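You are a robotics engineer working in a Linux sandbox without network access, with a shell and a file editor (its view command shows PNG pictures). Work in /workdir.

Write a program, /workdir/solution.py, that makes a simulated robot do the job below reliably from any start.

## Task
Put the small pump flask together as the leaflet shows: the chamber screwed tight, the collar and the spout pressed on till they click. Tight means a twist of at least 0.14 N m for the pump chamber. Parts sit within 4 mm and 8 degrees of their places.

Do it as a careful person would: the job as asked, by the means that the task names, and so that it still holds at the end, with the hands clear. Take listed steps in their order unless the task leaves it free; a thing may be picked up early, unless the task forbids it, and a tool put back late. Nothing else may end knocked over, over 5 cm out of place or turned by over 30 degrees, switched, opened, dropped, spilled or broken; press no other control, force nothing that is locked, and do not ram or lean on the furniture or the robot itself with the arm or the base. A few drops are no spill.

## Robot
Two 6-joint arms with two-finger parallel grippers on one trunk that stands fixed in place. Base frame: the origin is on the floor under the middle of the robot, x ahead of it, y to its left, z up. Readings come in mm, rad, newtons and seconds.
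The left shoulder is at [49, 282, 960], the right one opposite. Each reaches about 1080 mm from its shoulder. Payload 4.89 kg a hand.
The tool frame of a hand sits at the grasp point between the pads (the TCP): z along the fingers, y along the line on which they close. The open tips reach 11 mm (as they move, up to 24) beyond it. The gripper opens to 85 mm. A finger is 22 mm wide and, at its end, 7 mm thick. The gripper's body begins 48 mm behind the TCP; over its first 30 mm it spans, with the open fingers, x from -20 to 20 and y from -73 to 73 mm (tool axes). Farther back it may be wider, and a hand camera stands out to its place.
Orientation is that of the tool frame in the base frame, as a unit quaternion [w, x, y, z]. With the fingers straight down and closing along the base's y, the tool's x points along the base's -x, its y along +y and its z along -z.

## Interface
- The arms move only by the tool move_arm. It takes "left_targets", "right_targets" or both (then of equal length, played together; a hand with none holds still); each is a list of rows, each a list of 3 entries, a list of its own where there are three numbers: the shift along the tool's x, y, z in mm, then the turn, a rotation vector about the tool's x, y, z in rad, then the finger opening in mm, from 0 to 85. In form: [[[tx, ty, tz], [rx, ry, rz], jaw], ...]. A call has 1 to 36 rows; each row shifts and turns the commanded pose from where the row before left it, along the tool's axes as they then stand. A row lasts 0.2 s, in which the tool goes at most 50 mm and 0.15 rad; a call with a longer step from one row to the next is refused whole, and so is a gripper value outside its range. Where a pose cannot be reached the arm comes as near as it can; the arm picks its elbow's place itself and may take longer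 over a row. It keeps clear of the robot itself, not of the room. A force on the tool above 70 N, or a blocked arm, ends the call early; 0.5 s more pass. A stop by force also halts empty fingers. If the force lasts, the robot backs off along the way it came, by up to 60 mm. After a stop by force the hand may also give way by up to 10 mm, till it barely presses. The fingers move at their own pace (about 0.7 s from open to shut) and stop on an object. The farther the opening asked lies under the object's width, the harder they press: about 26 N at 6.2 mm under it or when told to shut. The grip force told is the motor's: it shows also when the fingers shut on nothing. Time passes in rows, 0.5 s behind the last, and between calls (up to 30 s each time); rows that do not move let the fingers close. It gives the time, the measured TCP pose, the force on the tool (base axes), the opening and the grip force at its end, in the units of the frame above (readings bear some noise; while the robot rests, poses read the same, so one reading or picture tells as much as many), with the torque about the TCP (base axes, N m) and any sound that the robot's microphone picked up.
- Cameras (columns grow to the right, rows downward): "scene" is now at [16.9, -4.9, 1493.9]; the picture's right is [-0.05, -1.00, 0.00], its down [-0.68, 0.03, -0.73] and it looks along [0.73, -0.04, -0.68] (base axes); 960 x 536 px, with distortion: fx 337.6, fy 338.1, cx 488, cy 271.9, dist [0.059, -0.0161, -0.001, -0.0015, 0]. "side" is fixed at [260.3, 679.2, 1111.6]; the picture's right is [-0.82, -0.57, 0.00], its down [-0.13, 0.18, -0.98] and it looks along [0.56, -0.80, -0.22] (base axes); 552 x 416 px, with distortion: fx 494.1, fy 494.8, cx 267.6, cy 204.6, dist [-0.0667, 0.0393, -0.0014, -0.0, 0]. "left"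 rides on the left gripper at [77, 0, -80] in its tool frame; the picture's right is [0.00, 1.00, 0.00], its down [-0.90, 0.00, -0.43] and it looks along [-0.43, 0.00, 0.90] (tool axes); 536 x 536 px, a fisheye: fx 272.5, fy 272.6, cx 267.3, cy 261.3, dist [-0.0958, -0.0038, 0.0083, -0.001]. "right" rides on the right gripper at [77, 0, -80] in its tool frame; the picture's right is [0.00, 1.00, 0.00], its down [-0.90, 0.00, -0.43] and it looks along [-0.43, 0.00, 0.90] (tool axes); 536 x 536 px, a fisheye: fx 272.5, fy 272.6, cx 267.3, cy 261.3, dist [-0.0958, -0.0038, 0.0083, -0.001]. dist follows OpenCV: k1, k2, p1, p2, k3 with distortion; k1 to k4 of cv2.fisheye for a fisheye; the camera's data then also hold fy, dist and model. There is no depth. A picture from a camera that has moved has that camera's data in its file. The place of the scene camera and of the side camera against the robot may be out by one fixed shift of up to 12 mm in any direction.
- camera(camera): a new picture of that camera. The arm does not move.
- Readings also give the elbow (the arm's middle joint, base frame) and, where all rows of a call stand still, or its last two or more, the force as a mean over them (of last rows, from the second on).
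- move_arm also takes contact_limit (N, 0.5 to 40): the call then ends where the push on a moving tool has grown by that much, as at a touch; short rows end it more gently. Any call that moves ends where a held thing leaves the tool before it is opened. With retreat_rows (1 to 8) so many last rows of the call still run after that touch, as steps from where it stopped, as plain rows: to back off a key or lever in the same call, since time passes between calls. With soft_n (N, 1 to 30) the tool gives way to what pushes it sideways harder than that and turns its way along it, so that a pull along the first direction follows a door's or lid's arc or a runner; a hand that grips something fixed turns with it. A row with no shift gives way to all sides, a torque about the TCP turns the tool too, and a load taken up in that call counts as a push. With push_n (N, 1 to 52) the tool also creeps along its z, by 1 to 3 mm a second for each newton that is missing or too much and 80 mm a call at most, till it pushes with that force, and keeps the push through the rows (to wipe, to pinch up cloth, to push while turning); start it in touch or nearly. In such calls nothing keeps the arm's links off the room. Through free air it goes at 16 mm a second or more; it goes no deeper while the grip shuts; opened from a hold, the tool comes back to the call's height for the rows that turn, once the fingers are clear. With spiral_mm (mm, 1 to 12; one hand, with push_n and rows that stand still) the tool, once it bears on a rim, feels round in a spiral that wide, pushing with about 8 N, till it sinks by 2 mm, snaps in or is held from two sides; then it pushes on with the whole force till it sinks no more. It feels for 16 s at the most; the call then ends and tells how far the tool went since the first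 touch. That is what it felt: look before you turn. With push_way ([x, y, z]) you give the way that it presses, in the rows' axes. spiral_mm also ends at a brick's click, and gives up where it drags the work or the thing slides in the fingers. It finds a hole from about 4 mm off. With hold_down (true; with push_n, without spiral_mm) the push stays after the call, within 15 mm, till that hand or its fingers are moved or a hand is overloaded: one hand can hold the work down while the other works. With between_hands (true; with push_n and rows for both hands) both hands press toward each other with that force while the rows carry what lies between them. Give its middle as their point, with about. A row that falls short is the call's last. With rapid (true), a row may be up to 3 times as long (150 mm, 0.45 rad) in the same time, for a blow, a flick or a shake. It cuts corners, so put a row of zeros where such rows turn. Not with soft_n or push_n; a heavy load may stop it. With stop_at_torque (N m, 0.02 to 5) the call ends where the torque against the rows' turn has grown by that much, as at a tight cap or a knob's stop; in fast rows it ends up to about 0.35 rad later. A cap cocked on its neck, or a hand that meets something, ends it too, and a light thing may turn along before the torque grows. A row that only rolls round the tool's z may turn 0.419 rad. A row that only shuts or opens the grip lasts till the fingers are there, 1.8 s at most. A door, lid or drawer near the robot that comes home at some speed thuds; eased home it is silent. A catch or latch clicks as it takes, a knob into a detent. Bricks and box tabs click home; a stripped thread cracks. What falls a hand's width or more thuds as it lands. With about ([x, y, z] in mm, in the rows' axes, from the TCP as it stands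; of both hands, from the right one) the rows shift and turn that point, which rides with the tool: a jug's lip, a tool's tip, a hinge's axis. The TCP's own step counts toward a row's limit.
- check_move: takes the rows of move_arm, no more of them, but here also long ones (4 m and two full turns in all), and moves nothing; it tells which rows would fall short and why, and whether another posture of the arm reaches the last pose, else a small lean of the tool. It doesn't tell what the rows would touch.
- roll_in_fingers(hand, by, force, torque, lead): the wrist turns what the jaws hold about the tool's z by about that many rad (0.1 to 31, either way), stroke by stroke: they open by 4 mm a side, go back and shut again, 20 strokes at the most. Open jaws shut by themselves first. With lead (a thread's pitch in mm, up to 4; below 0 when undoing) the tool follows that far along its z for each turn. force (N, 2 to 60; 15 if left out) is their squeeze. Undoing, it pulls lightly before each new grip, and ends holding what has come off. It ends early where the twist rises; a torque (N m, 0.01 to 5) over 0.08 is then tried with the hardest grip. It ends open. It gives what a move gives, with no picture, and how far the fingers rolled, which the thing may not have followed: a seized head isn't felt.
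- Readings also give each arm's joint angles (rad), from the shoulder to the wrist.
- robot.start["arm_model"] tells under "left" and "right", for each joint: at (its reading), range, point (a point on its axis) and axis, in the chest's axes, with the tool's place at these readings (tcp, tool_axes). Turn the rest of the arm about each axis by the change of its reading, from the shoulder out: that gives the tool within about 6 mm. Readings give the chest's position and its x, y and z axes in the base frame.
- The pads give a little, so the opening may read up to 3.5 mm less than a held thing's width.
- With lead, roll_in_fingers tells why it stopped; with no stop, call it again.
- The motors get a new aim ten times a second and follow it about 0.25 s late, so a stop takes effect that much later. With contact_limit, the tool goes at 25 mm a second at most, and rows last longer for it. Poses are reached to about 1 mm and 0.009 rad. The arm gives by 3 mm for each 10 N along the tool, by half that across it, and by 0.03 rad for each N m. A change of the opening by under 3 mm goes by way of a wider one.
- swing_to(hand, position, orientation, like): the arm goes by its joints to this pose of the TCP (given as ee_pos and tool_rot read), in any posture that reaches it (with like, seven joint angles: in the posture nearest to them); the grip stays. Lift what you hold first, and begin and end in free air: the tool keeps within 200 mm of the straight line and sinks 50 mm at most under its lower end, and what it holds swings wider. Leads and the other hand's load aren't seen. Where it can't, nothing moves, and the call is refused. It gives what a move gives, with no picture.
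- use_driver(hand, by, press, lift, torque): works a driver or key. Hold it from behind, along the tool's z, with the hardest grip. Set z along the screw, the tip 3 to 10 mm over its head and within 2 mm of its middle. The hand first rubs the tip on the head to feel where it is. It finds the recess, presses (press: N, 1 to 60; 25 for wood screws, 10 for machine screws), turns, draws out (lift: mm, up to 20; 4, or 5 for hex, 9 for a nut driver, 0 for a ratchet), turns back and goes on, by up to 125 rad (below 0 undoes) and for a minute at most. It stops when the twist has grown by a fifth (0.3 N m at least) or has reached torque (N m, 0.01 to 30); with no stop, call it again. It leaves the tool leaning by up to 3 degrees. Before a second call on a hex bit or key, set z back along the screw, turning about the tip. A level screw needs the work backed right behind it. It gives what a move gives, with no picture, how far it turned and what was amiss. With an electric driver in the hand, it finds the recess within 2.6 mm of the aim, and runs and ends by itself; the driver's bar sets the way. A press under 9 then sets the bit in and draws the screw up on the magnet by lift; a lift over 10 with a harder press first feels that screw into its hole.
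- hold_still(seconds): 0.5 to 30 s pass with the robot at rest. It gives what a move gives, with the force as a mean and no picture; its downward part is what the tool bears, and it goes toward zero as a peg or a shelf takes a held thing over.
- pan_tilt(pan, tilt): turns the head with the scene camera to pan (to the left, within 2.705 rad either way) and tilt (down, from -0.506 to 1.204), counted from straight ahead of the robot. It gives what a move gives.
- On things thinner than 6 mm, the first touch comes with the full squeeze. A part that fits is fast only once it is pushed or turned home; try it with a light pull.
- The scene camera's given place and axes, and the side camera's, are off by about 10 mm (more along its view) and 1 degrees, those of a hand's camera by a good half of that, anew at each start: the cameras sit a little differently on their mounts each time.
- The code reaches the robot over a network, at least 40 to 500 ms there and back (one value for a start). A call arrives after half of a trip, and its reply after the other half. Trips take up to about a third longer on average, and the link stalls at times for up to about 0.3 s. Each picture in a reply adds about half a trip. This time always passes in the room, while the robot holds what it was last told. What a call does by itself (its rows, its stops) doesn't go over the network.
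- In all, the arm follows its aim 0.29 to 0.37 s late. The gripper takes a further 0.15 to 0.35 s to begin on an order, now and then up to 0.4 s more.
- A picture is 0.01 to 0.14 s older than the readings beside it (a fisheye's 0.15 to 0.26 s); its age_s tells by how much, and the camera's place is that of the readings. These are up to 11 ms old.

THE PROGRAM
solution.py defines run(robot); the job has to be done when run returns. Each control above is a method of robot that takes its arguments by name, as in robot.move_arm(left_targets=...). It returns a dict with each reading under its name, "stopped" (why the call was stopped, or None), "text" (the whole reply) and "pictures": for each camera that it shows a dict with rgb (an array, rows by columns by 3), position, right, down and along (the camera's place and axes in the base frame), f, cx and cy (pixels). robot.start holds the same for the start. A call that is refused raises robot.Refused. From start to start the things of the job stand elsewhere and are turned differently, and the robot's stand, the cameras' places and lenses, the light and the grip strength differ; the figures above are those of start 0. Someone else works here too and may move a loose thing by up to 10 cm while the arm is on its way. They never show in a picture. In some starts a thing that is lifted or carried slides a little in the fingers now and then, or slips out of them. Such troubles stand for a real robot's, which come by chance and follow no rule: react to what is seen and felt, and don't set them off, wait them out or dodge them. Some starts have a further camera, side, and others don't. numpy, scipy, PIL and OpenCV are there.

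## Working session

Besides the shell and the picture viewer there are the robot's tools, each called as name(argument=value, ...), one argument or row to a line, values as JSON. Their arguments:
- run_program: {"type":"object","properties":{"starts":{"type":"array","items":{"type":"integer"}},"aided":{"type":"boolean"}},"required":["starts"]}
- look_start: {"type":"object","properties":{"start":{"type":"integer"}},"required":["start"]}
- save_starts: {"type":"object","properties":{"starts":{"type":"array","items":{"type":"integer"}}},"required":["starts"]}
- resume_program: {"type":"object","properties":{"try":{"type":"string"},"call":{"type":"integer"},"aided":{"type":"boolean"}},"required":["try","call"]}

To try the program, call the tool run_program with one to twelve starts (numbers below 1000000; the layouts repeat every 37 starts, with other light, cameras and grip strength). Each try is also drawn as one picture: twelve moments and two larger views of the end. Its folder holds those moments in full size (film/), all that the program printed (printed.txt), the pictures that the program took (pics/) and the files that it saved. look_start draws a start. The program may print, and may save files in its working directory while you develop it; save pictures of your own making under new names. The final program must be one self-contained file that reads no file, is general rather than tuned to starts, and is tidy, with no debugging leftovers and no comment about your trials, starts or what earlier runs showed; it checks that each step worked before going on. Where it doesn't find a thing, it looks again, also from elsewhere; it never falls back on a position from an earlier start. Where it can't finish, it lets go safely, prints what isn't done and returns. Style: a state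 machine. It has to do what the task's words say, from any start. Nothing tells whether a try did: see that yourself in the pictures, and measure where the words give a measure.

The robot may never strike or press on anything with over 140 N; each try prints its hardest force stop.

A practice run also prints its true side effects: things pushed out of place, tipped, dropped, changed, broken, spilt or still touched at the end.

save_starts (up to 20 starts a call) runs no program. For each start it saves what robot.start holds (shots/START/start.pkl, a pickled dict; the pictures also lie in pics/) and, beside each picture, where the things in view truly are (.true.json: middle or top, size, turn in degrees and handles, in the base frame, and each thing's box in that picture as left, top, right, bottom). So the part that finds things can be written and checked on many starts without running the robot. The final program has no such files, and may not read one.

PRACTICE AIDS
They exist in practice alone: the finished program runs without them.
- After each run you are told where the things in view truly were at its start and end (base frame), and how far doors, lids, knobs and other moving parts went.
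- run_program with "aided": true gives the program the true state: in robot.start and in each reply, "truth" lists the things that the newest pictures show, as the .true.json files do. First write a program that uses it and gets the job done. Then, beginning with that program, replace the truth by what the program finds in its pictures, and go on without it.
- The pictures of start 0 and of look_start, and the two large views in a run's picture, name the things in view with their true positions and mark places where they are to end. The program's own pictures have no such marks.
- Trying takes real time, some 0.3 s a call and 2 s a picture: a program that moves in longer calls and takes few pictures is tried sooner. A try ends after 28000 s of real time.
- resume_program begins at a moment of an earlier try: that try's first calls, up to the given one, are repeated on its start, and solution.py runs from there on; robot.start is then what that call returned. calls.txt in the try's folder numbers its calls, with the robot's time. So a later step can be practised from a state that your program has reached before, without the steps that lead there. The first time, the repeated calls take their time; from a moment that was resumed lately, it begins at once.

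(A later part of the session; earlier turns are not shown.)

```bash
cd /workdir; cat src/b_shapes.py; cat dev/wrap.py; cat build.sh; ls runs | tail -50
```

```text
# --------------------------------------------------------------------------------------
# Shapes, each about the middle of its foot

@dataclass
class Shape:
    tubes: list = field(default_factory=list)   # inner radius, outer radius, bottom, top, x
    rims: list = field(default_factory=list)    # radius, height, x: circles that show as edges
    boxes: list = field(default_factory=list)   # two opposite corners
    rods: list = field(default_factory=list)    # two ends and a radius
    tint: tuple = None                          # weights of red, green and blue that bring it out

    @property
    def height(self):
        return max(tube[3] for tube in self.tubes)

    @property
    def radius(self):
        return max(tube[1] for tube in self.tubes)

    @property
    def core(self):
        """The part of the shape that looks the same however it is turned."""
        return Shape(*([ring for ring in rings if ring[-1] == 0] for rings in (self.tubes, self.rims)))

    @property
    def is_round(self):
        return not (self.boxes or self.rods)

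    def topped(self, other, height):
        """This shape with a round one on its axis."""
        return replace(self, rims=self.rims + [(radius, z + height, x) for radius, z, x in other.rims],
                       tubes=self.tubes + [(inner, outer, bottom + height, top + height, x)
                                           for inner, outer, bottom, top, x in other.tubes])

    def hides(self, points, eye):
        """Which of the points this shape covers, seen from the eye (all in its own axes)."""
        ray = eye - points + 1e-9
        hidden = np.zeros(len(points), bool)
        for inner, outer, bottom, top, x in self.tubes:
            start, flat = points[:, :2] - (x, 0), ray[:, :2]
            ends = (np.array([[bottom + 0.6], [top - 0.6]]) - points[:, 2]) / ray[:, 2]
            first, last = np.clip(ends.min(0), 0, 1), np.clip(ends.max(0), 0, 1)
            closest = np.clip(-(start * flat).sum(1) / (flat * flat).sum(1), first, last)
            near, *far = (np.linalg.norm(start + t[:, None] * flat, axis=1) for t in (closest, first, last))
            hidden |= (last > first) & (near < outer - 0.6) & (np.maximum(*far) > inner + 0.6 * (inner > 0))
        for low, high in self.boxes:
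            one, other = (np.add(low, 0.6) - points) / ray, (np.add(high, -0.6) - points) / ray
            hidden |= np.minimum(one, other).max(1).clip(0) < np.maximum(one, other).min(1).clip(None, 1)
        return hidden

    def outline(self, eye, spacing):
        """Points on the edges that the eye sees, and the edges' directions there."""
        points, along, lines = [], [], []
        for radius, height, x in self.rims:
            count = max(12, int(2 * math.pi * radius / spacing))
            angle = np.arange(count) * 2 * math.pi / count
            cos, sin, zero = np.cos(angle), np.sin(angle), np.zeros(count)
            points.append(np.stack([x + radius * cos, radius * sin, zero + height], 1))
            along.append(np.stack([-sin, cos, zero], 1))
        for _, outer, bottom, top, x in self.tubes:
            distance = math.hypot(eye[0] - x, eye[1])
            for side in (-1, 1) if distance > 1.5 * outer and top - bottom > 6 else ():
                angle = math.atan2(eye[1], eye[0] - x) + side * math.acos(outer / distance)
                at = (x + outer * math.cos(angle), outer * math.sin(angle))
                lines.append(((*at, bottom), (*at, top)))
        for (x0, y0, z0), (x1, y1, z1) in self.boxes:
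            lines += [((x0, y, z), (x1, y, z)) for y in (y0, y1) for z in (z0, z1)]
            lines += [((x1, y0, z), (x1, y1, z)) for z in (z0, z1)]
        for start, end, radius in self.rods:
            across = np.cross(end - start, eye - start)
            lines += [(start + side * across, end + side * across) for side in
                      np.array([-radius, radius]) / np.linalg.norm(across)]
        for start, end in lines:
            step = np.subtract(end, start)
            length = np.linalg.norm(step)
            share = (np.arange(math.ceil(length / spacing)) + 0.5) / math.ceil(length / spacing)
            points.append(start + share[:, None] * step)
            along.append(np.tile(step / length, (len(share), 1)))
        points, along = np.vstack(points), np.vstack(along)
        ray = eye - points
        crosswise = np.linalg.norm(np.cross(ray, along), axis=1) / np.linalg.norm(ray, axis=1)
        keep = ~self.hides(points, eye) & (crosswise > 0.35)
        return points[keep], along[keep]


def round_shape(tubes, rims, tint=None):
    return Shape([(*tube, 0) for tube in tubes], [(*rim, 0) for rim in rims], tint=tint)


def flask_shape():
    """The flask with its peg toward x and its handle 115 degrees further round."""
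    shape = round_shape([(0, 55.2, 0, 121), (0, 55.8, 121, 134), (0, 52, 134, 140), (19, 24.5, 140, 154)],
                        [(55.9, 1.9), (54.6, 16.7), (54.7, 120.2), (52, 139.9), (24.7, 154), (18.8, 153.5)])
    shape.tubes.append((0, 4.5, 140, 151, PEG_RADIUS))
    shape.rims += [(3.5, 151.7, PEG_RADIUS), (4.5, 141, PEG_RADIUS)]
    bends = [radius * heading(115) + height * UP for radius, height in ((56, 126), (88, 123), (88, 43), (56, 30))]
    shape.rods = [(start, end, 6.5) for start, end in zip(bends, bends[1:])]
    return shape


SHAPES = {
    "flask": flask_shape(),
    "gasket": round_shape([(15, 18.6, 1, 10), (15, 23.8, 10, 14)],
                          [(23.8, 14), (14.9, 13.7), (23.6, 10.6), (18.6, 1.4)]),
    "siphon": round_shape([(0, 3.5, 0, 128), (0, 21, 128, 132), (3, 8, 132, 146)],
                          [(20.8, 132.1), (20.5, 127.8), (7.8, 146.3), (3.1, 146.3), (7.9, 132.7)]),
    "chamber": round_shape([(25.5, 29, 0, 49), (8.5, 26, 20, 23)],
                           [(28.9, 49), (25.3, 48.7), (29.1, 1.2), (8.5, 22.7)]),
    "valve": round_shape([(0, 2.4, 0, 9.5), (0, 6.8, 9.5, 19)], [(6.7, 18.6), (6.5, 9.2)], tint=(-2, 5, -3)),
    "spring": round_shape([(11.8, 11.8, 2, 34)], [(10.8, 35), (11.8, 2.8)]),
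    "bellows": round_shape([(14, 22.2, 36, 40), (14, 24, 3, 36)], [(22, 40.2), (13.9, 40), (24.5, 3)]),
    "plunger": round_shape([(0, 23.8, 4, 7.5), (0, 20, 7.5, 22)],
                           [(17.8, 24.2), (23.7, 7.4), (23.8, 4), (19.8, 7)], tint=(1.5, -3, 1.5)),
    "collar": round_shape([(20.6, 29, 18, 22), (26, 29, 0, 18)], [(28.8, 22.1), (20.3, 21.5), (29, 0.7)]),
    "spout": Shape([(0, 10.5, 1, 21, 0), (0, 6.3, 1, 13, 44)], [(10, 22, 0), (10.5, 1.5, 0), (6.3, 1.5, 44)],
                   [((4, -9, 13), (50.7, 9, 21.2))]),
    "siphon holder": round_shape([(0, 48, 0, 14), (0, 11, 14, 60)], []),
    "valve holder": round_shape([(0, 27, 0, 16)], []),
}


@dataclass
class Thing:
    """A shape at a place; its axes are the columns of a matrix."""
    shape: Shape
    place: np.ndarray
    axes: np.ndarray = field(default_factory=lambda: np.eye(3))

    def own(self, points):
        return (points - self.place) @ self.axes

    def hides(self, points, eye):
        return self.shape.hides(self.own(points), self.own(eye))

    def outline(self, eye, spacing):
        points, along = self.shape.outline(self.own(eye), spacing)
        return self.place + points @ self.axes.T, along @ self.axes.T

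    def moved(self, shift, turn=(0, 0, 0), pivot=None):
        pivot, rotation = self.place if pivot is None else pivot, turned(turn)
        return Thing(self.shape, pivot + shift + rotation @ (self.place - pivot), rotation @ self.axes)

    def carried(self, place, axes):
        """The same thing, where its own place and axes were given in a frame with these."""
        return Thing(self.shape, place + axes @ self.place, axes @ self.axes)

    @property
    def yaw(self):
        return bearing(self.axes[:, 0])

    @property
    def is_upright(self):
        return self.axes[2, 2] > 0.95

    @property
    def spins(self):
        """Whether it looks the same however it is turned on the table."""
        return self.shape.is_round and abs(self.axes[2, 2]) > 0.95

    @property
    def heart(self):
        """The middle of its widest part."""
        _, _, bottom, top, _ = max(self.shape.tubes, key=lambda tube: tube[1])
        return self.place + (bottom + top) / 2 * self.axes[:, 2]

    def lying(self, spot):
        """The same thing, moved to rest on the table with its heart over a spot."""
        lean = math.hypot(*self.axes[2, :2])
        ends = [(radius, z, x) for _, radius, *heights, x in self.shape.tubes for z in heights] + self.shape.rims
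        lowest = 0.0 if self.is_upright else min(self.axes[2] @ (x, 0, z) - lean * radius for radius, z, x in ends)
        return self.moved((*(spot - self.heart)[:2], TABLE_Z - lowest - self.place[2]))

    def differs(self, other, distance=5):
        turn = Rotation.from_matrix(self.axes @ other.axes.T).magnitude()
        return np.linalg.norm(self.heart - other.heart) > distance or turn > math.radians(10)

    def seen_from(self, place, axes):
        """The same thing in the frame of a tool that has this pose."""
        return self.carried(-place @ axes, axes.T)

    def tool_for(self, goal):
        """For a thing in a tool's frame: the tool's pose that brings it to the goal."""
        axes = goal.axes @ self.axes.T
        return goal.place - axes @ self.place, axes

    @cached_property
    def footprint(self):
        """Upright cylinders that hold the thing, as rows of x, y, radius and top."""
        lean = math.sqrt(max(0.0, 1 - self.axes[2, 2] ** 2))
        strands = [((x, 0, bottom), (x, 0, top), radius, lean * radius)
                   for _, radius, bottom, top, x in self.shape.tubes]
        strands += [((x0 + y, 0, z), (x1 - y, 0, z), y, lean * y) for (x0, _, _), (x1, y, z) in self.shape.boxes]
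        strands += [(start, end, radius, radius) for start, end, radius in self.shape.rods]
        rows = []
        for *ends, radius, rise in strands:
            start, end = self.place + np.array(ends) @ self.axes.T
            count = 2 + int(math.dist(start[:2], end[:2]) / 8)
            rows += [(x, y, radius, z + rise) for x, y, z in np.linspace(start, end, count)]
        return np.array(rows)

    @property
    def top(self):
        return self.footprint[:, 3].max()


def gripper_boxes(opening):
    """The gripper's body, links and fingers as boxes in the tool's axes."""
    inside, tip = opening / 2, tip_reach(opening)
    boxes = [((-21, -max(55, inside + 31), -78), (21, max(55, inside + 31), -46))]
    for x, width, front in ((11.5, 8.5, tip + 0.5), (11.5, 15, tip - 16), (16, 32, tip - 36)):
        boxes += [((-x, inside, -48), (x, inside + width, front)),
                  ((-x, -inside - width, -48), (x, -inside, front))]
    return boxes


@lru_cache
def hand_points(opening):
    """Points all over the gripper, its camera and the wrist, in the tool's axes."""
    knuckle = 63.5 + 10 * opening / WIDE_OPEN
    boxes = [*gripper_boxes(opening), ((-14, -knuckle, -98), (14, knuckle, -46)), ((20, -25, -105), (100, 25, -62))]
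    wrist = [(37 + depth / 10) * HALO - depth * UP for depth in range(80, 340, 20)]
    return np.vstack([*(lattice(low, high, 5) for low, high in boxes), *wrist])


def lattice(low, high, count):
    return np.stack(np.meshgrid(*np.linspace(low, high, count).T), -1).reshape(-1, 3)


def gaps(points, thing):
    """How far each point stays from a thing when it comes straight down to where it is."""
    x, y, radius, top = thing.footprint.T
    return np.maximum(np.hypot(points[:, :1] - x, points[:, 1:2] - y) - radius, points[:, 2:] - top).min(1)


def crowding(points, things):
    """A cost that grows as the points come within 15 mm of the things or, less so, of the leaflet."""
    behind = points[points[:, 1] > LEAFLET_Y]
    leaflet = np.min(LEAFLET_X + LEAFLET_SLOPE * (behind[:, 2] - TABLE_Z) - behind[:, 0], initial=99)
    nearest = [gaps(points[points[:, 2] < thing.top + 15], thing).min(initial=15) for thing in things]
    return 3 * max(15 - leaflet, 0) + sum((15 - gap) ** 2 + 40 * max(4 - gap, 0) for gap in nearest)


# ======================================== development wrapper
import builtins, pickle, time, traceback
LOG = open('log.txt', 'w')
np.set_printoptions(precision=1, suppress=True, linewidth=250)
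def log(*a): builtins.print(*a, file=LOG, flush=True)
class Proxy:
    def __init__(s, robot):
        s.r = robot; s.Refused = robot.Refused; s.truth = {}; s.n = 0; s.calls = 0; s.job = None; s.state = ''; s.clock = 0; s.start = s.take(dict(robot.start))
    def take(s, r):
        for x in r.pop('truth', None) or []:
            k = x['name'].split()[-1]; o = s.truth.get(k)
            if k in SHAPES:
                if o and s.job and s.job.to_do and not (k == s.job.part.name and s.state not in ('survey', 'approach', 'descend')) and (np.linalg.norm(np.subtract(o['centre'], x['centre'])) > 8 or abs(o['tilt'] - x['tilt']) > 5):
                    k in ('gasket', 'siphon', 'valve', 'spring', 'bellows', 'plunger', 'collar', 'chamber') and k not in [q.name for q in s.job.to_do] and s.truth['flask']['yaw'] is not None and s.state in ('screw', 'release') or log('NOTE [%.0f] MOVED' % s.clock, k, o['centre'], o['yaw'], '->', x['centre'], x['yaw'], x['tilt'])
                s.truth[k] = x
        s.clock = r.get('clock', s.clock); return r
    def true(s, n):
        t = s.truth[n]; P = np.array([*t['centre'][:2], t['foot_top_z'][0]], float); yaw = 0
        if n == 'flask': P -= 18.5 * heading(t['yaw']); yaw = t['yaw'] - 90
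        if n == 'spout': yaw = t['yaw'] - 90; P -= 20.5 * heading(yaw)
        return P, yaw, t['tilt']
    def move_arm(s, **k):
        s.calls += 1; r = s.take(s.r.move_arm(**k)); h = 'left' if 'left_targets' in k else 'right'
        extra = {a: b for a, b in r.items() if a == 'heard' or 'reach' in a or 'went' in a}
        w, x, y, z = r[h + '_tool_rot']; A = Rotation.from_quat([x, y, z, w]).as_matrix()
        log(f"  #{s.calls} [{r['clock']:.0f}] {h[0]} {len(k[h+'_targets'])}r", ','.join(a[:7] for a in k if 'targ' not in a), r[h + '_ee_pos'], 'y%.0f p%.0f' % (tool_yaw(A), math.degrees(math.acos(min(1, -A[2, 2])))), 'F', np.array(r.get(h + '_mean force', r[h + '_ft_force'])), 'Tz', r[h + '_torque'][2], 'w', r[h + '_gripper_width'], (r['stopped'] or '').split('): ')[-1][:40], extra or '')
        return r
    def check_move(s, **k):
        s.calls += 1; r = s.r.check_move(**k)
        if any('short' in a for a in r): log('  #%d check' % s.calls, r['text'][:110].replace('\n', ' '))
        return r
    def hold_still(s, **k): s.calls += 1; return s.take(s.r.hold_still(**k))
    def camera(s, camera):
        s.calls += 1; r = s.take(s.r.camera(camera=camera)); s.n += 1; j = s.job
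        name = '%03d_%s_%s' % (s.n, j.part.name, s.state); log('  #%d pic' % s.calls, name)
        pickle.dump(dict(r['pictures'][camera], hand=camera, truth=dict(s.truth), mount=j.arm.mount, readings={camera + '_ee_pos': j.arm.tcp, camera + '_gripper_width': j.arm.opening}, things={n: (t.place, t.axes) for n, t in j.things.items()}, held=(j.arm.held.place, j.arm.held.axes) if j.arm.load else None), open(name + '.pkl', 'wb'))
        return r
SNAPS = {}
def enc(v):
    if isinstance(v, Thing): return ('T', [n for n in SHAPES if SHAPES[n].tubes[0] == v.shape.tubes[0]][0], v.place, v.axes)
    if isinstance(v, dict): return {k: enc(x) for k, x in v.items()}
    if isinstance(v, Arm): return ('A', v.side)
    if isinstance(v, (Grasp, Progress)): return ('C', type(v).__name__, enc(v.__dict__))
    return v
def dec(v):
    if isinstance(v, tuple) and v and isinstance(v[0], str) and v[0] == 'T': return Thing(SHAPES[v[1]], v[2], v[3])
    if isinstance(v, dict): return {k: dec(x) for k, x in v.items()}
    if isinstance(v, tuple) and v and isinstance(v[0], str) and v[0] == 'A': return JOB.arms[v[1] == 'left']
    if isinstance(v, tuple) and v and isinstance(v[0], str) and v[0] == 'C': return globals()[v[1]](**dec(v[2]))
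    return v
def snap(j):
    d = {k: enc(v) for k, v in j.__dict__.items() if k not in ('robot', 'arms', 'arm', 'to_do', 'flask_shape') and not callable(v)}
    return pickle.dumps(dict(d=d, arms=[{k: enc(v) for k, v in a.__dict__.items() if k != 'robot'} for a in j.arms], arm=j.arms.index(j.arm), left=len(j.to_do), truth=j.robot.truth, calls=j.robot.calls))
def unsnap(j, b):
    s = pickle.loads(b); j.__dict__.update(dec(s['d'])); j.arm = j.arms[s['arm']]; j.to_do = list(PARTS[len(PARTS) - s['left']:]); j.robot.truth = s['truth']; j.robot.calls = s['calls']
    for a, d in zip(j.arms, s['arms']): a.__dict__.update(dec(d)); a.sounds = j.sounds
    for part in PARTS[:len(PARTS) - s['left']]: j.flask_shape = j.flask_shape.topped(SHAPES[part.name], part.seat)
    if 'flask' in j.things: j.things['flask'].shape = j.flask_shape
def traced(name):
    f = getattr(Job, name)
    def g(j, *a):
        p = j.robot; p.state = name; part = j.part.name if j.to_do else ''; log('==', name, part, '@%d' % p.calls); t0 = time.process_time()
        SNAPS[p.calls, name] = snap(j); pickle.dump(SNAPS, open('snaps.pickle', 'wb'))
        try: return f(j, *a)
        finally:
            out = []
            for n, t in [*j.things.items(), *([(part, j.arm.held)] if j.arm.load else [])]:
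                if name == 'survey' or n in ('flask', part):
                    if n in p.truth:
                        P, yaw, tilt = p.true(n); out.append('%s err %s%s%s' % (n, t.place - P, '' if t.shape.is_round else ' y%.0f' % wrap(t.yaw - yaw), ' tilt %d' % tilt if tilt else ''))
                    else: out.append('%s at %s y%.0f' % (n, t.place, t.yaw))
            if name == 'check' and part in p.truth: out.append('TRUE %s %s flask yaw %s' % (p.true(part)[0] - p.true('flask')[0], p.truth[part]['tilt'], p.truth['flask']['yaw']))
            if name in ('survey', 'approach', 'descend', 'grasp', 'carry', 'aim', 'check', 'set_down'): log('   ->', *out, 'cpu %.0f' % (time.process_time() - t0))
            if name == 'survey': log('   mounts', *[a.mount for a in j.arms])
    setattr(Job, name, g)
for _n in 'survey approach descend grasp carry set_down aim insert screw release check inspect recover give_up finish'.split():
    if hasattr(Job, _n): traced(_n)
_search = search
def search(views, thing, places, others=()):
    f, sc = _search(views, thing, places, others)
    if sys._getframe(1).f_code.co_name in ('<listcomp>', 'best_of', 'check'): log('     seek', [n for n in SHAPES if SHAPES[n].tubes[0] == thing.shape.tubes[0]][0], '%.2f' % sc, f.place, 'y%.0f' % f.yaw, '' if f.is_upright else 'axis %s' % f.axes[:, 2])
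    return f, sc
import sys
_choose = Job.choose_grasp
def choose(j):
    g = _choose(j); place, axes = g.load.tool_for(j.things[j.part.name])
    log('   plan', g.arm.side, place, 'y%.0f p%.0f' % (tool_yaw(axes), math.degrees(math.asin(-axes[2, 0]))), 'cost %.0f' % g.cost, *(['goal', g.goal.place, 'y%.0f' % g.goal.yaw, g.goal.axes[:, 2]] if g.goal else []))
    return g
Job.choose_grasp = choose
def print(*a):
    log('NOTE', *a)
    if sys.exc_info()[0] and issubclass(sys.exc_info()[0], ValueError): log('NOTE CRASH', traceback.format_exc())
    if str(a[0]).startswith(('Not', 'The flask is')): builtins.print(*a)
def run(robot):
    p = Proxy(robot)
    if 'RESUME' in globals():
        p.start = dict(p.start); [p.start.setdefault(f'{h}_{k}', v) for h in ('left', 'right') for k, v in dict(tool_rot=[0, 0, 1, 0], ee_pos=[0, 0, 0], ft_force=[0, 0, 0], torque=[0, 0, 0], gripper_width=85).items()]
    global JOB; JOB = p.job = j = Job(p)
    if 'RESUME' in globals():
        unsnap(j, RESUME[1]); j.survey = lambda: (j.__dict__.pop('survey'), getattr(j, RESUME[0]))[1]
        if 'STOP_AT' in globals(): setattr(j, STOP_AT, lambda: None)
    try: p.job.run()
    except Exception: log('NOTE CRASH', traceback.format_exc()); raise
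#!/bin/bash
cd /workdir
python - "$1" <<'P'
import sys,glob,re
s='\n\n\n'.join(open(f).read().strip('\n') for f in sorted(glob.glob('src/*.py')))+'\n'
open('dev/final.py','w').write(s)
open('solution.py','w').write(s+(open('dev/wrap.py').read() if sys.argv[1]=='dev' else ''))
P
python -m py_compile solution.py && wc -l solution.py; python -m pyflakes dev/final.py 2>/dev/null; awk 'length>120{print FILENAME": "FNR" too long"}' dev/final.py
012_start6
012_start7
012_start8
012_start9
013_start1
013_start2
013_start3
013_start4
013_start5
013_start6
013_start7
013_start8
014_start7
015_start7
016_start7
016_start9
017_start0
017_start10
017_start11
017_start12
017_start13
017_start14
017_start15
017_start16
017_start17
017_start18
017_start19
017_start9
018_start11
019_start10
019_start12
019_start13
019_start14
019_start16
019_start18
019_start2
019_start7
020_start16
021_start0
021_start1
021_start10
021_start11
021_start2
021_start3
021_start4
021_start5
021_start6
021_start7
021_start8
021_start9
```

```bash
cd /workdir; cat dev/story.py; grep -c . runs/021_start1/log.txt; grep -n "NOTE" runs/021_start1/log.txt | head -60; echo; grep -n "NOTE" runs/021_start3/log.txt | head -60; echo;  grep -n "NOTE" runs/021_start7/log.txt | head -40; cat dev/falls.py
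```

```text
import sys,re
# story.py run part [max]
run,part=sys.argv[1:3]; mx=int(sys.argv[3]) if len(sys.argv)>3 else 30
on=False; out=[]; st=''; seeks=[]
for l in open(f'runs/{run}/log.txt'):
    l=l.rstrip()
    if l.startswith('=='):
        a=l.split(); st=a[1]; on=len(a)>3 and a[2]==part; call=a[-1]; seeks=[]
    if not on: continue
    sq=lambda s: re.sub(r'\[ ','[',re.sub(r' +',' ',s)).strip()
    if l.startswith('     seek '+part): seeks.append(sq(l[11+len(part):]))
    elif l.startswith('   plan'): out.append(sq(l))
    elif l.startswith('   ->'):
        m=re.search(part+r' (err \[[^\]]*\]( y-?\d+)?( tilt \d+)?)',l)
        if st in('survey','approach','descend','grasp','carry','set_down') and (seeks or m): out.append(f' {st}{call} '+' | '.join(seeks[-3:])+' => '+(sq(m.group(1)) if m else ''))
    elif l.startswith('NOTE') and 'MOVED' not in l or l.startswith('RESULT'): out.append(sq(l))
    elif l.startswith('  #') and st=='grasp' and ' 3r  ' in l: out.append('  grip w'+l.split(' w ')[1][:5])
    elif 'check' in l and l.startswith('  #') and 'pic' not in l:
        if out and out[-1].startswith('  short'): out[-1]+='.'
        else: out.append('  short .')
k=[i for i,o in enumerate(out) if 'let fall' in o or 'forced' in o]
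print('\n'.join(o[:210] for o in out[(k[0]+1 if k else 0):][:mx]))
1347
55:NOTE gasket: the fingers did not get hold of it
129:NOTE gasket: forced: not home
148:NOTE gasket: the fingers did not get hold of it
172:NOTE gasket: it slipped out of the fingers
209:NOTE siphon: the flask has moved
232:NOTE siphon: forced: not home
375:NOTE chamber: forced: not home
457:NOTE valve: forced: not home
475:NOTE valve: the hand met something on its way
493:NOTE valve: the hand met something on its way
513:NOTE valve: the hand met something on its way
535:NOTE valve: the hand met something on its way
558:NOTE valve: the hand met something on its way
584:NOTE valve: the hand met something on its way
610:NOTE valve: the hand met something on its way
703:NOTE spring: forced: not home
820:NOTE bellows: forced: not home
943:NOTE plunger: forced: not home
1062:NOTE collar: forced: not home
1093:NOTE collar: it is not home
1124:NOTE collar: it is not home
1155:NOTE collar: it is not home
1186:NOTE collar: it is not home
1217:NOTE collar: it is not home
1248:NOTE collar: it is not home
1279:NOTE collar: it is not home
1310:NOTE collar: it is not home
1341:NOTE collar: it is not home
1347:NOTE Not fitted: collar, spout

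77:NOTE gasket: forced: not home
197:NOTE siphon: forced: not home
340:NOTE chamber: forced: not home
349:NOTE chamber: the chamber is not where it was
359:NOTE chamber: it is not home
368:NOTE chamber: the chamber is not where it was
378:NOTE chamber: it is not home
387:NOTE chamber: the chamber is not where it was
397:NOTE chamber: it is not home
406:NOTE chamber: the chamber is not where it was
416:NOTE chamber: it is not home
425:NOTE chamber: the chamber is not where it was
430:NOTE Not fitted: chamber, valve, spring, bellows, plunger, collar, spout

9:NOTE [13] MOVED flask [899.0, -6.0, 817.0] -101.0 -> [894.0, -68.0, 817.0] -100.0 0
31:NOTE gasket: the flask is nowhere to be seen
88:NOTE gasket: let fall
98:NOTE gasket: it is not on the flask
129:NOTE gasket: it is nowhere on the table
138:NOTE gasket: it is not on the flask
169:NOTE gasket: it is nowhere on the table
178:NOTE gasket: it is not on the flask
202:NOTE spring: it slipped out of the fingers
212:NOTE spring: it is not on the flask
324:NOTE spring: neither hand reaches it
369:NOTE spring: it has moved
419:NOTE spring: it is never where it seemed to be
464:NOTE spring: it has moved
514:NOTE spring: it is never where it seemed to be
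628:NOTE spring: neither hand reaches it
655:NOTE bellows: let fall
665:NOTE bellows: it is not on the flask
752:NOTE valve: let fall
762:NOTE valve: it is not on the flask
806:NOTE valve: it has moved
857:NOTE valve: it is never where it seemed to be
902:NOTE valve: it has moved
948:NOTE valve: it has moved
994:NOTE valve: it has moved
1045:NOTE valve: the valve is not where it was
1079:NOTE siphon: let fall
1089:NOTE siphon: it is not on the flask
1199:NOTE siphon: neither hand reaches it
1310:NOTE siphon: neither hand reaches it
1421:NOTE siphon: neither hand reaches it
1532:NOTE siphon: neither hand reaches it
1643:NOTE siphon: neither hand reaches it
1753:NOTE siphon: neither hand reaches it
1759:NOTE The flask is together.


# ======================================== practice of recoveries (development only)
import random
DROPPED, FIRST = {}, {}
_carry, _approach, _survey = Job.carry, Job.approach, Job.survey
def next_part(j, word):
    n = j.part.name; log('RESULT', n, word, 'setbacks', j.step.setbacks, DROPPED.get(n)); builtins.print(n, word, j.step.setbacks, DROPPED.get(n))
    j.to_do.pop(0); j.step = Progress(); return j.approach if j.to_do else j.finish
def approach(j):
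    if not FIRST:
        random.seed(int(j.things['flask'].place[0] * 1000)); FIRST.update(j.things)
        pick = random.sample(WHICH, min(COUNT, len(WHICH))); j.to_do = sorted([p for p in j.to_do if p.name in pick], key=lambda p: {'valve': 1, 'siphon': 2}.get(p.name, 0))
    return _approach(j)
def survey(j):
    if j.step.fruitless_surveys >= 2 and FIRST: return next_part(j, 'NOTFOUND')
    try: return _survey(j)
    finally:
        t = j.robot.truth.get(j.part.name) if j.to_do else None
        if t and DROPPED.get(j.part.name) == '?': DROPPED[j.part.name] = (t['centre'], t['tilt'])
def carry(j):
    a, n = j.arm, j.part.name
    if n not in DROPPED and not j.plan.goal:
        DROPPED[n] = '?'; a.move(j.above(a.tcp, a.load), step=20)
        a.move(a.tcp, a.axes @ turned((random.uniform(-10, 10), random.uniform(*TILTS), 0)))
        a.let_go(a.opening + 14); a.jaw = 0.0; a.stay(); raise Slip('let fall')
    return _carry(j)
def aim(j):
    a, n = j.arm, j.part.name; t = j.robot.truth[n]; P = j.robot.true(n)[0]
    word = 'OK' if t['tilt'] < 8 and np.linalg.norm(a.held.place - P) < 6 else 'BAD tilt %d err %s' % (t['tilt'], (a.held.place - P).round(1))
    j.put_down(FIRST[n]); return next_part(j, word)
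def give_up(j):
    if j.arm.load: j.put_down(j.step.origin)
    j.arm.let_go(j.arm.opening + 9); j.arm.move(j.arm.tcp + 50 * UP); return next_part(j, 'GAVEUP')
_check, _run, AGAIN = Job.check, run, set()
def check(j):
    if j.part.name not in AGAIN:
        AGAIN.add(j.part.name); j.things[j.part.name] = j.destination(j.part.bears + 1.5); j.step.tight = False; raise Setback('forced: not home')
    return _check(j)
def run(robot):
    if round(robot.start['left_ee_pos'][0]) in RESEAT: Job.check = check
    else: Job.carry, Job.approach, Job.survey, Job.aim, Job.give_up, Job.MOST_SETBACKS = carry, approach, survey, aim, give_up, 6
    _run(robot)
```

```bash
cd /workdir; sed -n 36,62p runs/021_start1/log.txt | cut -c1-190; echo ...; sed -n 112,175p runs/021_start1/log.txt | cut -c1-190; echo ...; sed -n 455,476p runs/021_start1/log.txt | cut -c1-190;  echo ...; sed -n 1040,1094p runs/021_start1/log.txt | cut -c1-190
```

```text
     seek spring 0.30 [712.3 -88.3 740. ] y0 
   -> flask err [ 0.1 -0.   0. ] y1 plunger err [0.3 0.5 0. ] valve err [-0.1  0.7  0. ] bellows err [0.7 0.1 0. ] chamber err [-0.2  0.6  0. ] collar err [-0.1 -0.3  0. ] gasket err [ 0.1 -
   mounts [ 2.1 -1.2 -0.7 -0.1  0.  -0.1] [-2.2  3.2 -1.5 -0.1 -0.2  0.3]
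== approach gasket @18
   plan left [739.8  97.2 768.6] y-25 p20 cost 33
  #20 [65] l 12r  [739.5, 97.1, 959.9] y-26 p20 F [-0.2 -0.1  0.1] Tz 0.02 w 62.5  
  #21 pic 009_gasket_approach
     seek gasket 0.74 [744.9  94.8 740. ] y-0 
   -> flask err [ 0.1 -0.   0. ] y1 gasket err [-0.1 -0.2  0. ] cpu 1
== descend gasket @21
  #22 [72] l 30r contact [738.6, 97.3, 822.4] y-25 p20 F [ 0.2 -0.1 -0.1] Tz 0.02 w 62.5  
  #23 pic 010_gasket_descend
     seek gasket 0.69 [745.1  94.8 740. ] y-0 
   -> flask err [ 0.1 -0.   0. ] y1 gasket err [ 0.1 -0.2  0. ] cpu 0
== grasp gasket @23
  #24 [75] l 7r contact [740.3, 97.7, 799.2] y-26 p20 F [-0.  0.  0.] Tz 0.0 w 62.5  
  #25 [78] l 13r contact [738.4, 96.9, 768.5] y-26 p20 F [ 0.1  0.1 -0.2] Tz -0.02 w 62.5  
  #26 [81] l 3r  [738.4, 96.9, 768.5] y-26 p20 F [-0.   0.2 -0.1] Tz -0.01 w 0.0  
   -> flask err [ 0.1 -0.   0. ] y1 gasket err [-26.9  59.8   0. ] cpu 0
NOTE gasket: the fingers did not get hold of it
== recover gasket @26
  #27 [82] l 3r  [738.4, 97.0, 768.5] y-26 p20 F [ 0.1 -0.   0. ] Tz -0.02 w 9.9  
  #28 [86] l 15r contact [739.3, 97.0, 813.0] y-26 p20 F [-0.2 -0.3 -0.7] Tz -0.03 w 9.9  
== survey gasket @28
  #29 [88] l 8r  [739.4, 96.9, 959.9] y-26 p20 F [-0.3  0.4 -1.1] Tz 0.02 w 9.9  
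  #30 [92] l 12r  [599.2, 329.7, 1059.5] y0 p10 F [-0.6  0.3  0.2] Tz 0.01 w 9.9  
  #31 [94] r 8r  [742.2, -233.5, 1050.8] y-0 p0 F [0.1 0.5 0.1] Tz 0.01 w 85.2  
...
  #61 [179] l 6r  [870.2, 16.5, 964.2] y-27 p20 F [ 0.  -0.3 -0.1] Tz 0.0 w 47.3  
  #62 pic 022_gasket_carry
     seek flask 0.51 [875.8  13.3 740. ] y170 
   -> flask err [-0.1  0.   0. ] y-1 gasket err [ 0.9 -0.6  0.5] tilt 1 cpu 1
== aim gasket @62
  #63 [181] l 3r  [869.2, 16.6, 964.8] y-27 p19 F [-0.   0.1  0. ] Tz 0.02 w 47.3  
  #64 [184] l 10r contact [869.6, 15.6, 928.7] y-27 p20 F [ 0.   0.  -0.1] Tz 0.03 w 47.3  
  #65 [186] l 3r contact [868.5, 15.5, 928.8] y-27 p20 F [-0.   0.2  0.1] Tz 0.0 w 47.3  
  #66 pic 023_gasket_aim
     seek flask 0.53 [875.7  13.5 740. ] y170 
  #67 [188] l 6r contact [870.8, 16.4, 925.8] y-27 p19 F [0.  0.  0.1] Tz 0.02 w 47.3  
   -> flask err [-0.2  0.2  0. ] y-1 gasket err [0.1 0.9 1.1] tilt 1 cpu 0
== insert gasket @67
  #68 [191] l 19r contact [869.2, 16.0, 915.4] y-27 p19 F [-0.1 -0.3  0. ] Tz -0.02 w 47.3 the force on the tool changed by as much 
== release gasket @68
  #69 [193] l 3r  [869.2, 16.0, 915.5] y-27 p19 F [-0.1 -0.1 -0.1] Tz -0.02 w 56.1  
  #70 [196] l 9r  [869.6, 17.1, 964.9] y-27 p19 F [-0.2 -0.   0.1] Tz 0.01 w 56.1  
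NOTE gasket: forced: not home
== recover gasket @70
  #71 [199] l 15r contact [869.2, 16.1, 1008.6] y-27 p19 F [-0.3  0.2 -0.1] Tz 0.03 w 56.1  
== approach gasket @71
   plan left [870.5  16.1 916.6] y-26 p20 cost 113
  #73 [202] l 4r  [869.9, 14.4, 964.0] y-27 p20 F [ 0.1 -0.1 -0.1] Tz 0.01 w 57.4  
  #74 pic 024_gasket_approach
     seek gasket 0.74 [873.2  14.7 888. ] y170 
   -> flask err [-0.2  0.2  0. ] y-1 gasket err [-2.8  1.7  4. ] cpu 0
== descend gasket @74
  #75 [204] l 4r contact [868.8, 17.4, 971.2] y-27 p20 F [-0.  -0.3  0.2] Tz -0.01 w 57.4  
  #76 pic 025_gasket_descend
     seek gasket 0.77 [873.3  14.6 888. ] y170 
   -> flask err [-0.2  0.2  0. ] y-1 gasket err [-2.7  1.6  4. ] cpu 0
== grasp gasket @76
  #77 [206] l 7r contact [869.2, 18.2, 945.1] y-27 p20 F [-0.1 -0.1  0.1] Tz 0.02 w 57.4  
  #78 [210] l 12r contact [867.0, 16.6, 916.7] y-26 p20 F [ 0.2 -0.1  0.1] Tz 0.01 w 57.4  
  #79 [211] l 3r  [867.5, 17.1, 918.1] y-26 p20 F [-0.4 -0.1  2.4] Tz 0.03 w 44.8  
   -> flask err [-0.2  0.2  0. ] y-1 gasket err [-2.7  1.6  4. ] tilt 1 cpu 0
NOTE gasket: the fingers did not get hold of it
== recover gasket @79
  #80 [213] l 3r  [867.7, 17.1, 916.2] y-26 p20 F [-0.1  0.   0.8] Tz -0.02 w 53.4  
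  #81 [217] l 15r contact [866.4, 16.3, 960.8] y-26 p20 F [-0.7 -0.1  0. ] Tz 0.01 w 53.4  
== approach gasket @81
  #82 [221] l 17r  [600.6, 330.7, 1061.0] y-0 p10 F [-0.2  0.3 -0. ] Tz -0.02 w 53.4  
  #83 check right hand would fall short: row 3, 4, 5 (row 3: joint 3 at its end (1 is at the shoulder); short by 66.0 mm a
   plan right [868.1  11.8 916.6] y28 p20 cost 144
  #85 [226] r 17r  [867.9, 11.5, 964.3] y28 p20 F [0.5 0.3 0.4] Tz -0.03 w 56.9  
  #86 pic 026_gasket_approach
     seek gasket 0.65 [873.4  12.3 888. ] y170 
   -> flask err [-0.2  0.2  0. ] y-1 gasket err [-2.6 -0.7  4. ] cpu 0
== descend gasket @86
  #87 [228] r 4r contact [868.6, 9.7, 969.8] y28 p20 F [-0.2 -0.1 -0.4] Tz -0.01 w 56.9  
  #88 pic 027_gasket_descend
     seek gasket 0.64 [873.5  12.2 888. ] y170 
   -> flask err [-0.2  0.2  0. ] y-1 gasket err [-2.5 -0.8  4. ] cpu 0
== grasp gasket @88
  #89 [230] r 7r contact [868.4, 9.4, 946.3] y28 p20 F [ 0.3 -0.1 -0.1] Tz 0.01 w 56.9  
  #90 [234] r 12r contact [869.0, 9.7, 916.3] y28 p20 F [ 0.1  0.1 -0. ] Tz -0.01 w 56.9  
  #91 [235] r 3r  [868.8, 9.5, 918.0] y28 p20 F [-0.3 -0.1  1.9] Tz -0.03 w 45.6  
  #92 pic 028_gasket_grasp
  #93 [238] r 7r  [867.7, 9.7, 926.8] y28 p20 F [-1.  -1.   4.3] Tz -0.03 w 0.0 the held thing left the tool; the comman 
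   -> flask err [-9.9 -2.8  1. ] y11 tilt 3 cpu 0
NOTE gasket: it slipped out of the fingers
== recover gasket @93
  #94 [239] r 3r  [867.7, 9.8, 926.9] y28 p20 F [ 0.1  0.  -0.1] Tz 0.0 w 10.1  
  #95 [243] r 15r contact [867.6, 10.5, 971.3] y28 p20 F [ 1.1 -1.5  0.8] Tz -0.02 w 10.1  
...
  #284 [655] l 3r  [883.4, 16.3, 942.4] y-26 p20 F [-1.1 -1.6  0.5] Tz -0.02 w 23.3  
  #285 [658] l 9r  [884.6, 17.8, 989.1] y-26 p20 F [-0.2  0.2  0.3] Tz 0.01 w 23.5  
NOTE valve: forced: not home
== recover valve @285
  #286 [661] l 15r contact [884.2, 18.6, 1033.4] y-26 p20 F [0.7 0.7 0. ] Tz -0.01 w 23.5  
== approach valve @286
   plan left [878.   16.9 943.2] y-26 p30 cost 1500
  #288 [663] l 4r  [878.2, 15.6, 992.8] y-26 p30 F [-0.3 -0.2  0.2] Tz -0.01 w 23.5  
  #289 pic 056_valve_approach
     seek valve 0.86 [885.9  14.8 908.5] y149 
   -> flask err [ 0.5 -0.4  0. ] y0 valve err [-1.1  0.8  1.5] cpu 0
== descend valve @289
  #290 [665] l 4r contact [877.4, 19.9, 997.4] y-26 p30 F [0.1 0.1 0.1] Tz 0.01 w 23.5  
  #291 pic 057_valve_descend
     seek valve 0.82 [885.8  14.8 908.5] y149 
   -> flask err [ 0.5 -0.4  0. ] y0 valve err [-1.2  0.8  1.5] cpu 0
== grasp valve @291
  #292 [668] l 7r contact [876.5, 18.9, 973.5] y-27 p30 F [-0.   0.2  0.1] Tz 0.04 w 23.5  
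  #293 [671] l 13r contact [876.3, 18.1, 948.1] y-26 p31 F [ 0.7 -0.6  1. ] Tz -0.05 w 23.2 the force on the tool changed by as much 
   -> flask err [ 0.5 -0.4  0. ] y0 valve err [-1.2  0.8  1.5] cpu 0
NOTE valve: the hand met something on its way
== recover valve @293
...
  #626 [1270] r 7r  [893.1, -197.9, 781.3] y15 p20 F [ 0.1 -0.1 -0.4] Tz 0.0 w 58.2  
  #627 [1272] r 5r  [892.2, -197.6, 825.9] y15 p20 F [-0.1  0.4  0. ] Tz 0.01 w 58.2  
   -> flask err [0.2 0.5 0. ] y0 collar err [ 0.3 -0.3  0. ] cpu 0
== carry collar @627
  #629 [1275] r 11r  [893.5, -196.9, 1026.7] y15 p20 F [ 0.  -0.1  0.3] Tz 0.01 w 58.2  
  #630 [1277] r 9r  [881.0, 10.9, 1024.4] y28 p20 F [0.3 0.4 0.1] Tz -0.01 w 58.2  
  #631 pic 125_collar_carry
     seek flask 0.39 [886.8  13.5 740. ] y149 
   -> flask err [0.2 0.7 0. ] y0 collar err [-0.3  0.2  0.5] cpu 1
== aim collar @631
  #632 [1280] r 3r  [883.7, 11.7, 1025.8] y28 p20 F [ 0.3 -0.1  0. ] Tz 0.02 w 58.2  
  #633 [1283] r 8r contact [883.5, 10.7, 1000.2] y27 p20 F [-0.1 -0.1 -0.3] Tz 0.02 w 58.2  
  #634 [1284] r 3r contact [882.5, 11.7, 999.1] y28 p20 F [-0.1 -0.1  0.1] Tz 0.0 w 58.2  
  #635 pic 126_collar_aim
     seek flask 0.36 [886.8  13.4 740. ] y149 
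  #636 [1287] r 6r contact [882.5, 10.8, 995.9] y28 p20 F [ 0.1 -0.3 -0.3] Tz -0.04 w 58.2  
   -> flask err [0.2 0.6 0. ] y0 collar err [0.2 0.1 0. ] cpu 0
== insert collar @636
  #637 [1294] r 36r contact [882.8, 11.2, 958.8] y28 p20 F [ 0.1 -1.4 -0.2] Tz 0.02 w 58.2 the force on the tool changed by as much {'heard': 'snap'}
== release collar @637
  #638 [1296] r 3r  [882.7, 11.5, 959.7] y28 p20 F [ 0.  -0.2 -0.2] Tz 0.0 w 68.0  
  #639 [1298] r 9r  [883.7, 10.7, 1009.1] y28 p20 F [0.1 0.1 0. ] Tz -0.01 w 68.0  
NOTE collar: forced: not home
== recover collar @639
  #640 [1302] r 15r contact [883.0, 10.2, 1054.8] y28 p20 F [ 0.1 -0.1  0. ] Tz -0.02 w 68.0  
== approach collar @640
   plan right [882.2  11.  959.8] y28 p20 cost 82
  #642 [1304] r 4r  [883.2, 11.3, 1023.8] y27 p20 F [ 0.3 -0.   0. ] Tz -0.02 w 68.0  
  #643 pic 127_collar_approach
     seek collar 0.38 [885.9  12.9 933.5] y149 
   -> flask err [0.2 0.6 0. ] y0 collar err [-0.1 -0.1  1.5] cpu 0
== descend collar @643
  #644 [1306] r 4r contact [880.6, 10.4, 1014.3] y28 p20 F [0.1 0.1 0.1] Tz 0.0 w 68.0  
  #645 pic 128_collar_descend
     seek collar 0.28 [885.8  12.5 933.5] y149 
   -> flask err [0.2 0.6 0. ] y0 collar err [-0.2 -0.5  1.5] cpu 0
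== grasp collar @645
  #646 [1309] r 7r contact [881.2, 10.6, 990.0] y27 p20 F [-0.1 -0.1  0.1] Tz 0.02 w 68.0  
  #647 [1312] r 13r contact [880.2, 9.6, 959.7] y28 p20 F [ 0.1  0.2 -0.1] Tz -0.04 w 68.0  
  #648 [1314] r 3r  [880.0, 9.8, 959.9] y28 p20 F [-0.1  0.1  0.3] Tz -0.03 w 58.0  
  #649 pic 129_collar_grasp
   -> flask err [0.2 0.6 0. ] y0 collar err [-0.8 -0.8  1.5] cpu 0
== insert collar @649
  #650 [1316] r 9r contact [880.0, 9.9, 959.9] y28 p20 F [ 0.3 -1.3  0.7] Tz 0.01 w 58.0 the force on the tool changed by as much 
  #651 [1333] r 3r push_wa,push_n,spiral_ [878.1, 10.0, 960.2] y29 p21 F [-0.8 -0.3  7.9] Tz -0.03 w 58.0  {'the right tool went since the first touch': [-1.9, 0.2, 0.4]}
== release collar @651
  #652 [1335] r 3r  [878.3, 10.3, 960.3] y29 p21 F [0.3 0.3 0.1] Tz -0.01 w 66.5  
  #653 [1338] r 9r  [877.0, 9.8, 1005.0] y28 p20 F [-0.1  0.1  0.5] Tz -0.04 w 66.5  
== check collar @653
  #654 pic 130_collar_check
     seek flask 0.35 [885.2  14.3 740. ] y149 
     seek collar 0.35 [885.  14. 932.] y149 
   -> flask err [-0.1  0.3  0. ] y-1 collar err [0.2 0.3 1.5] TRUE [ -0.2  -0.  192. ] 0 flask yaw -120.0 cpu 0
NOTE collar: it is not home
== recover collar @654
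```

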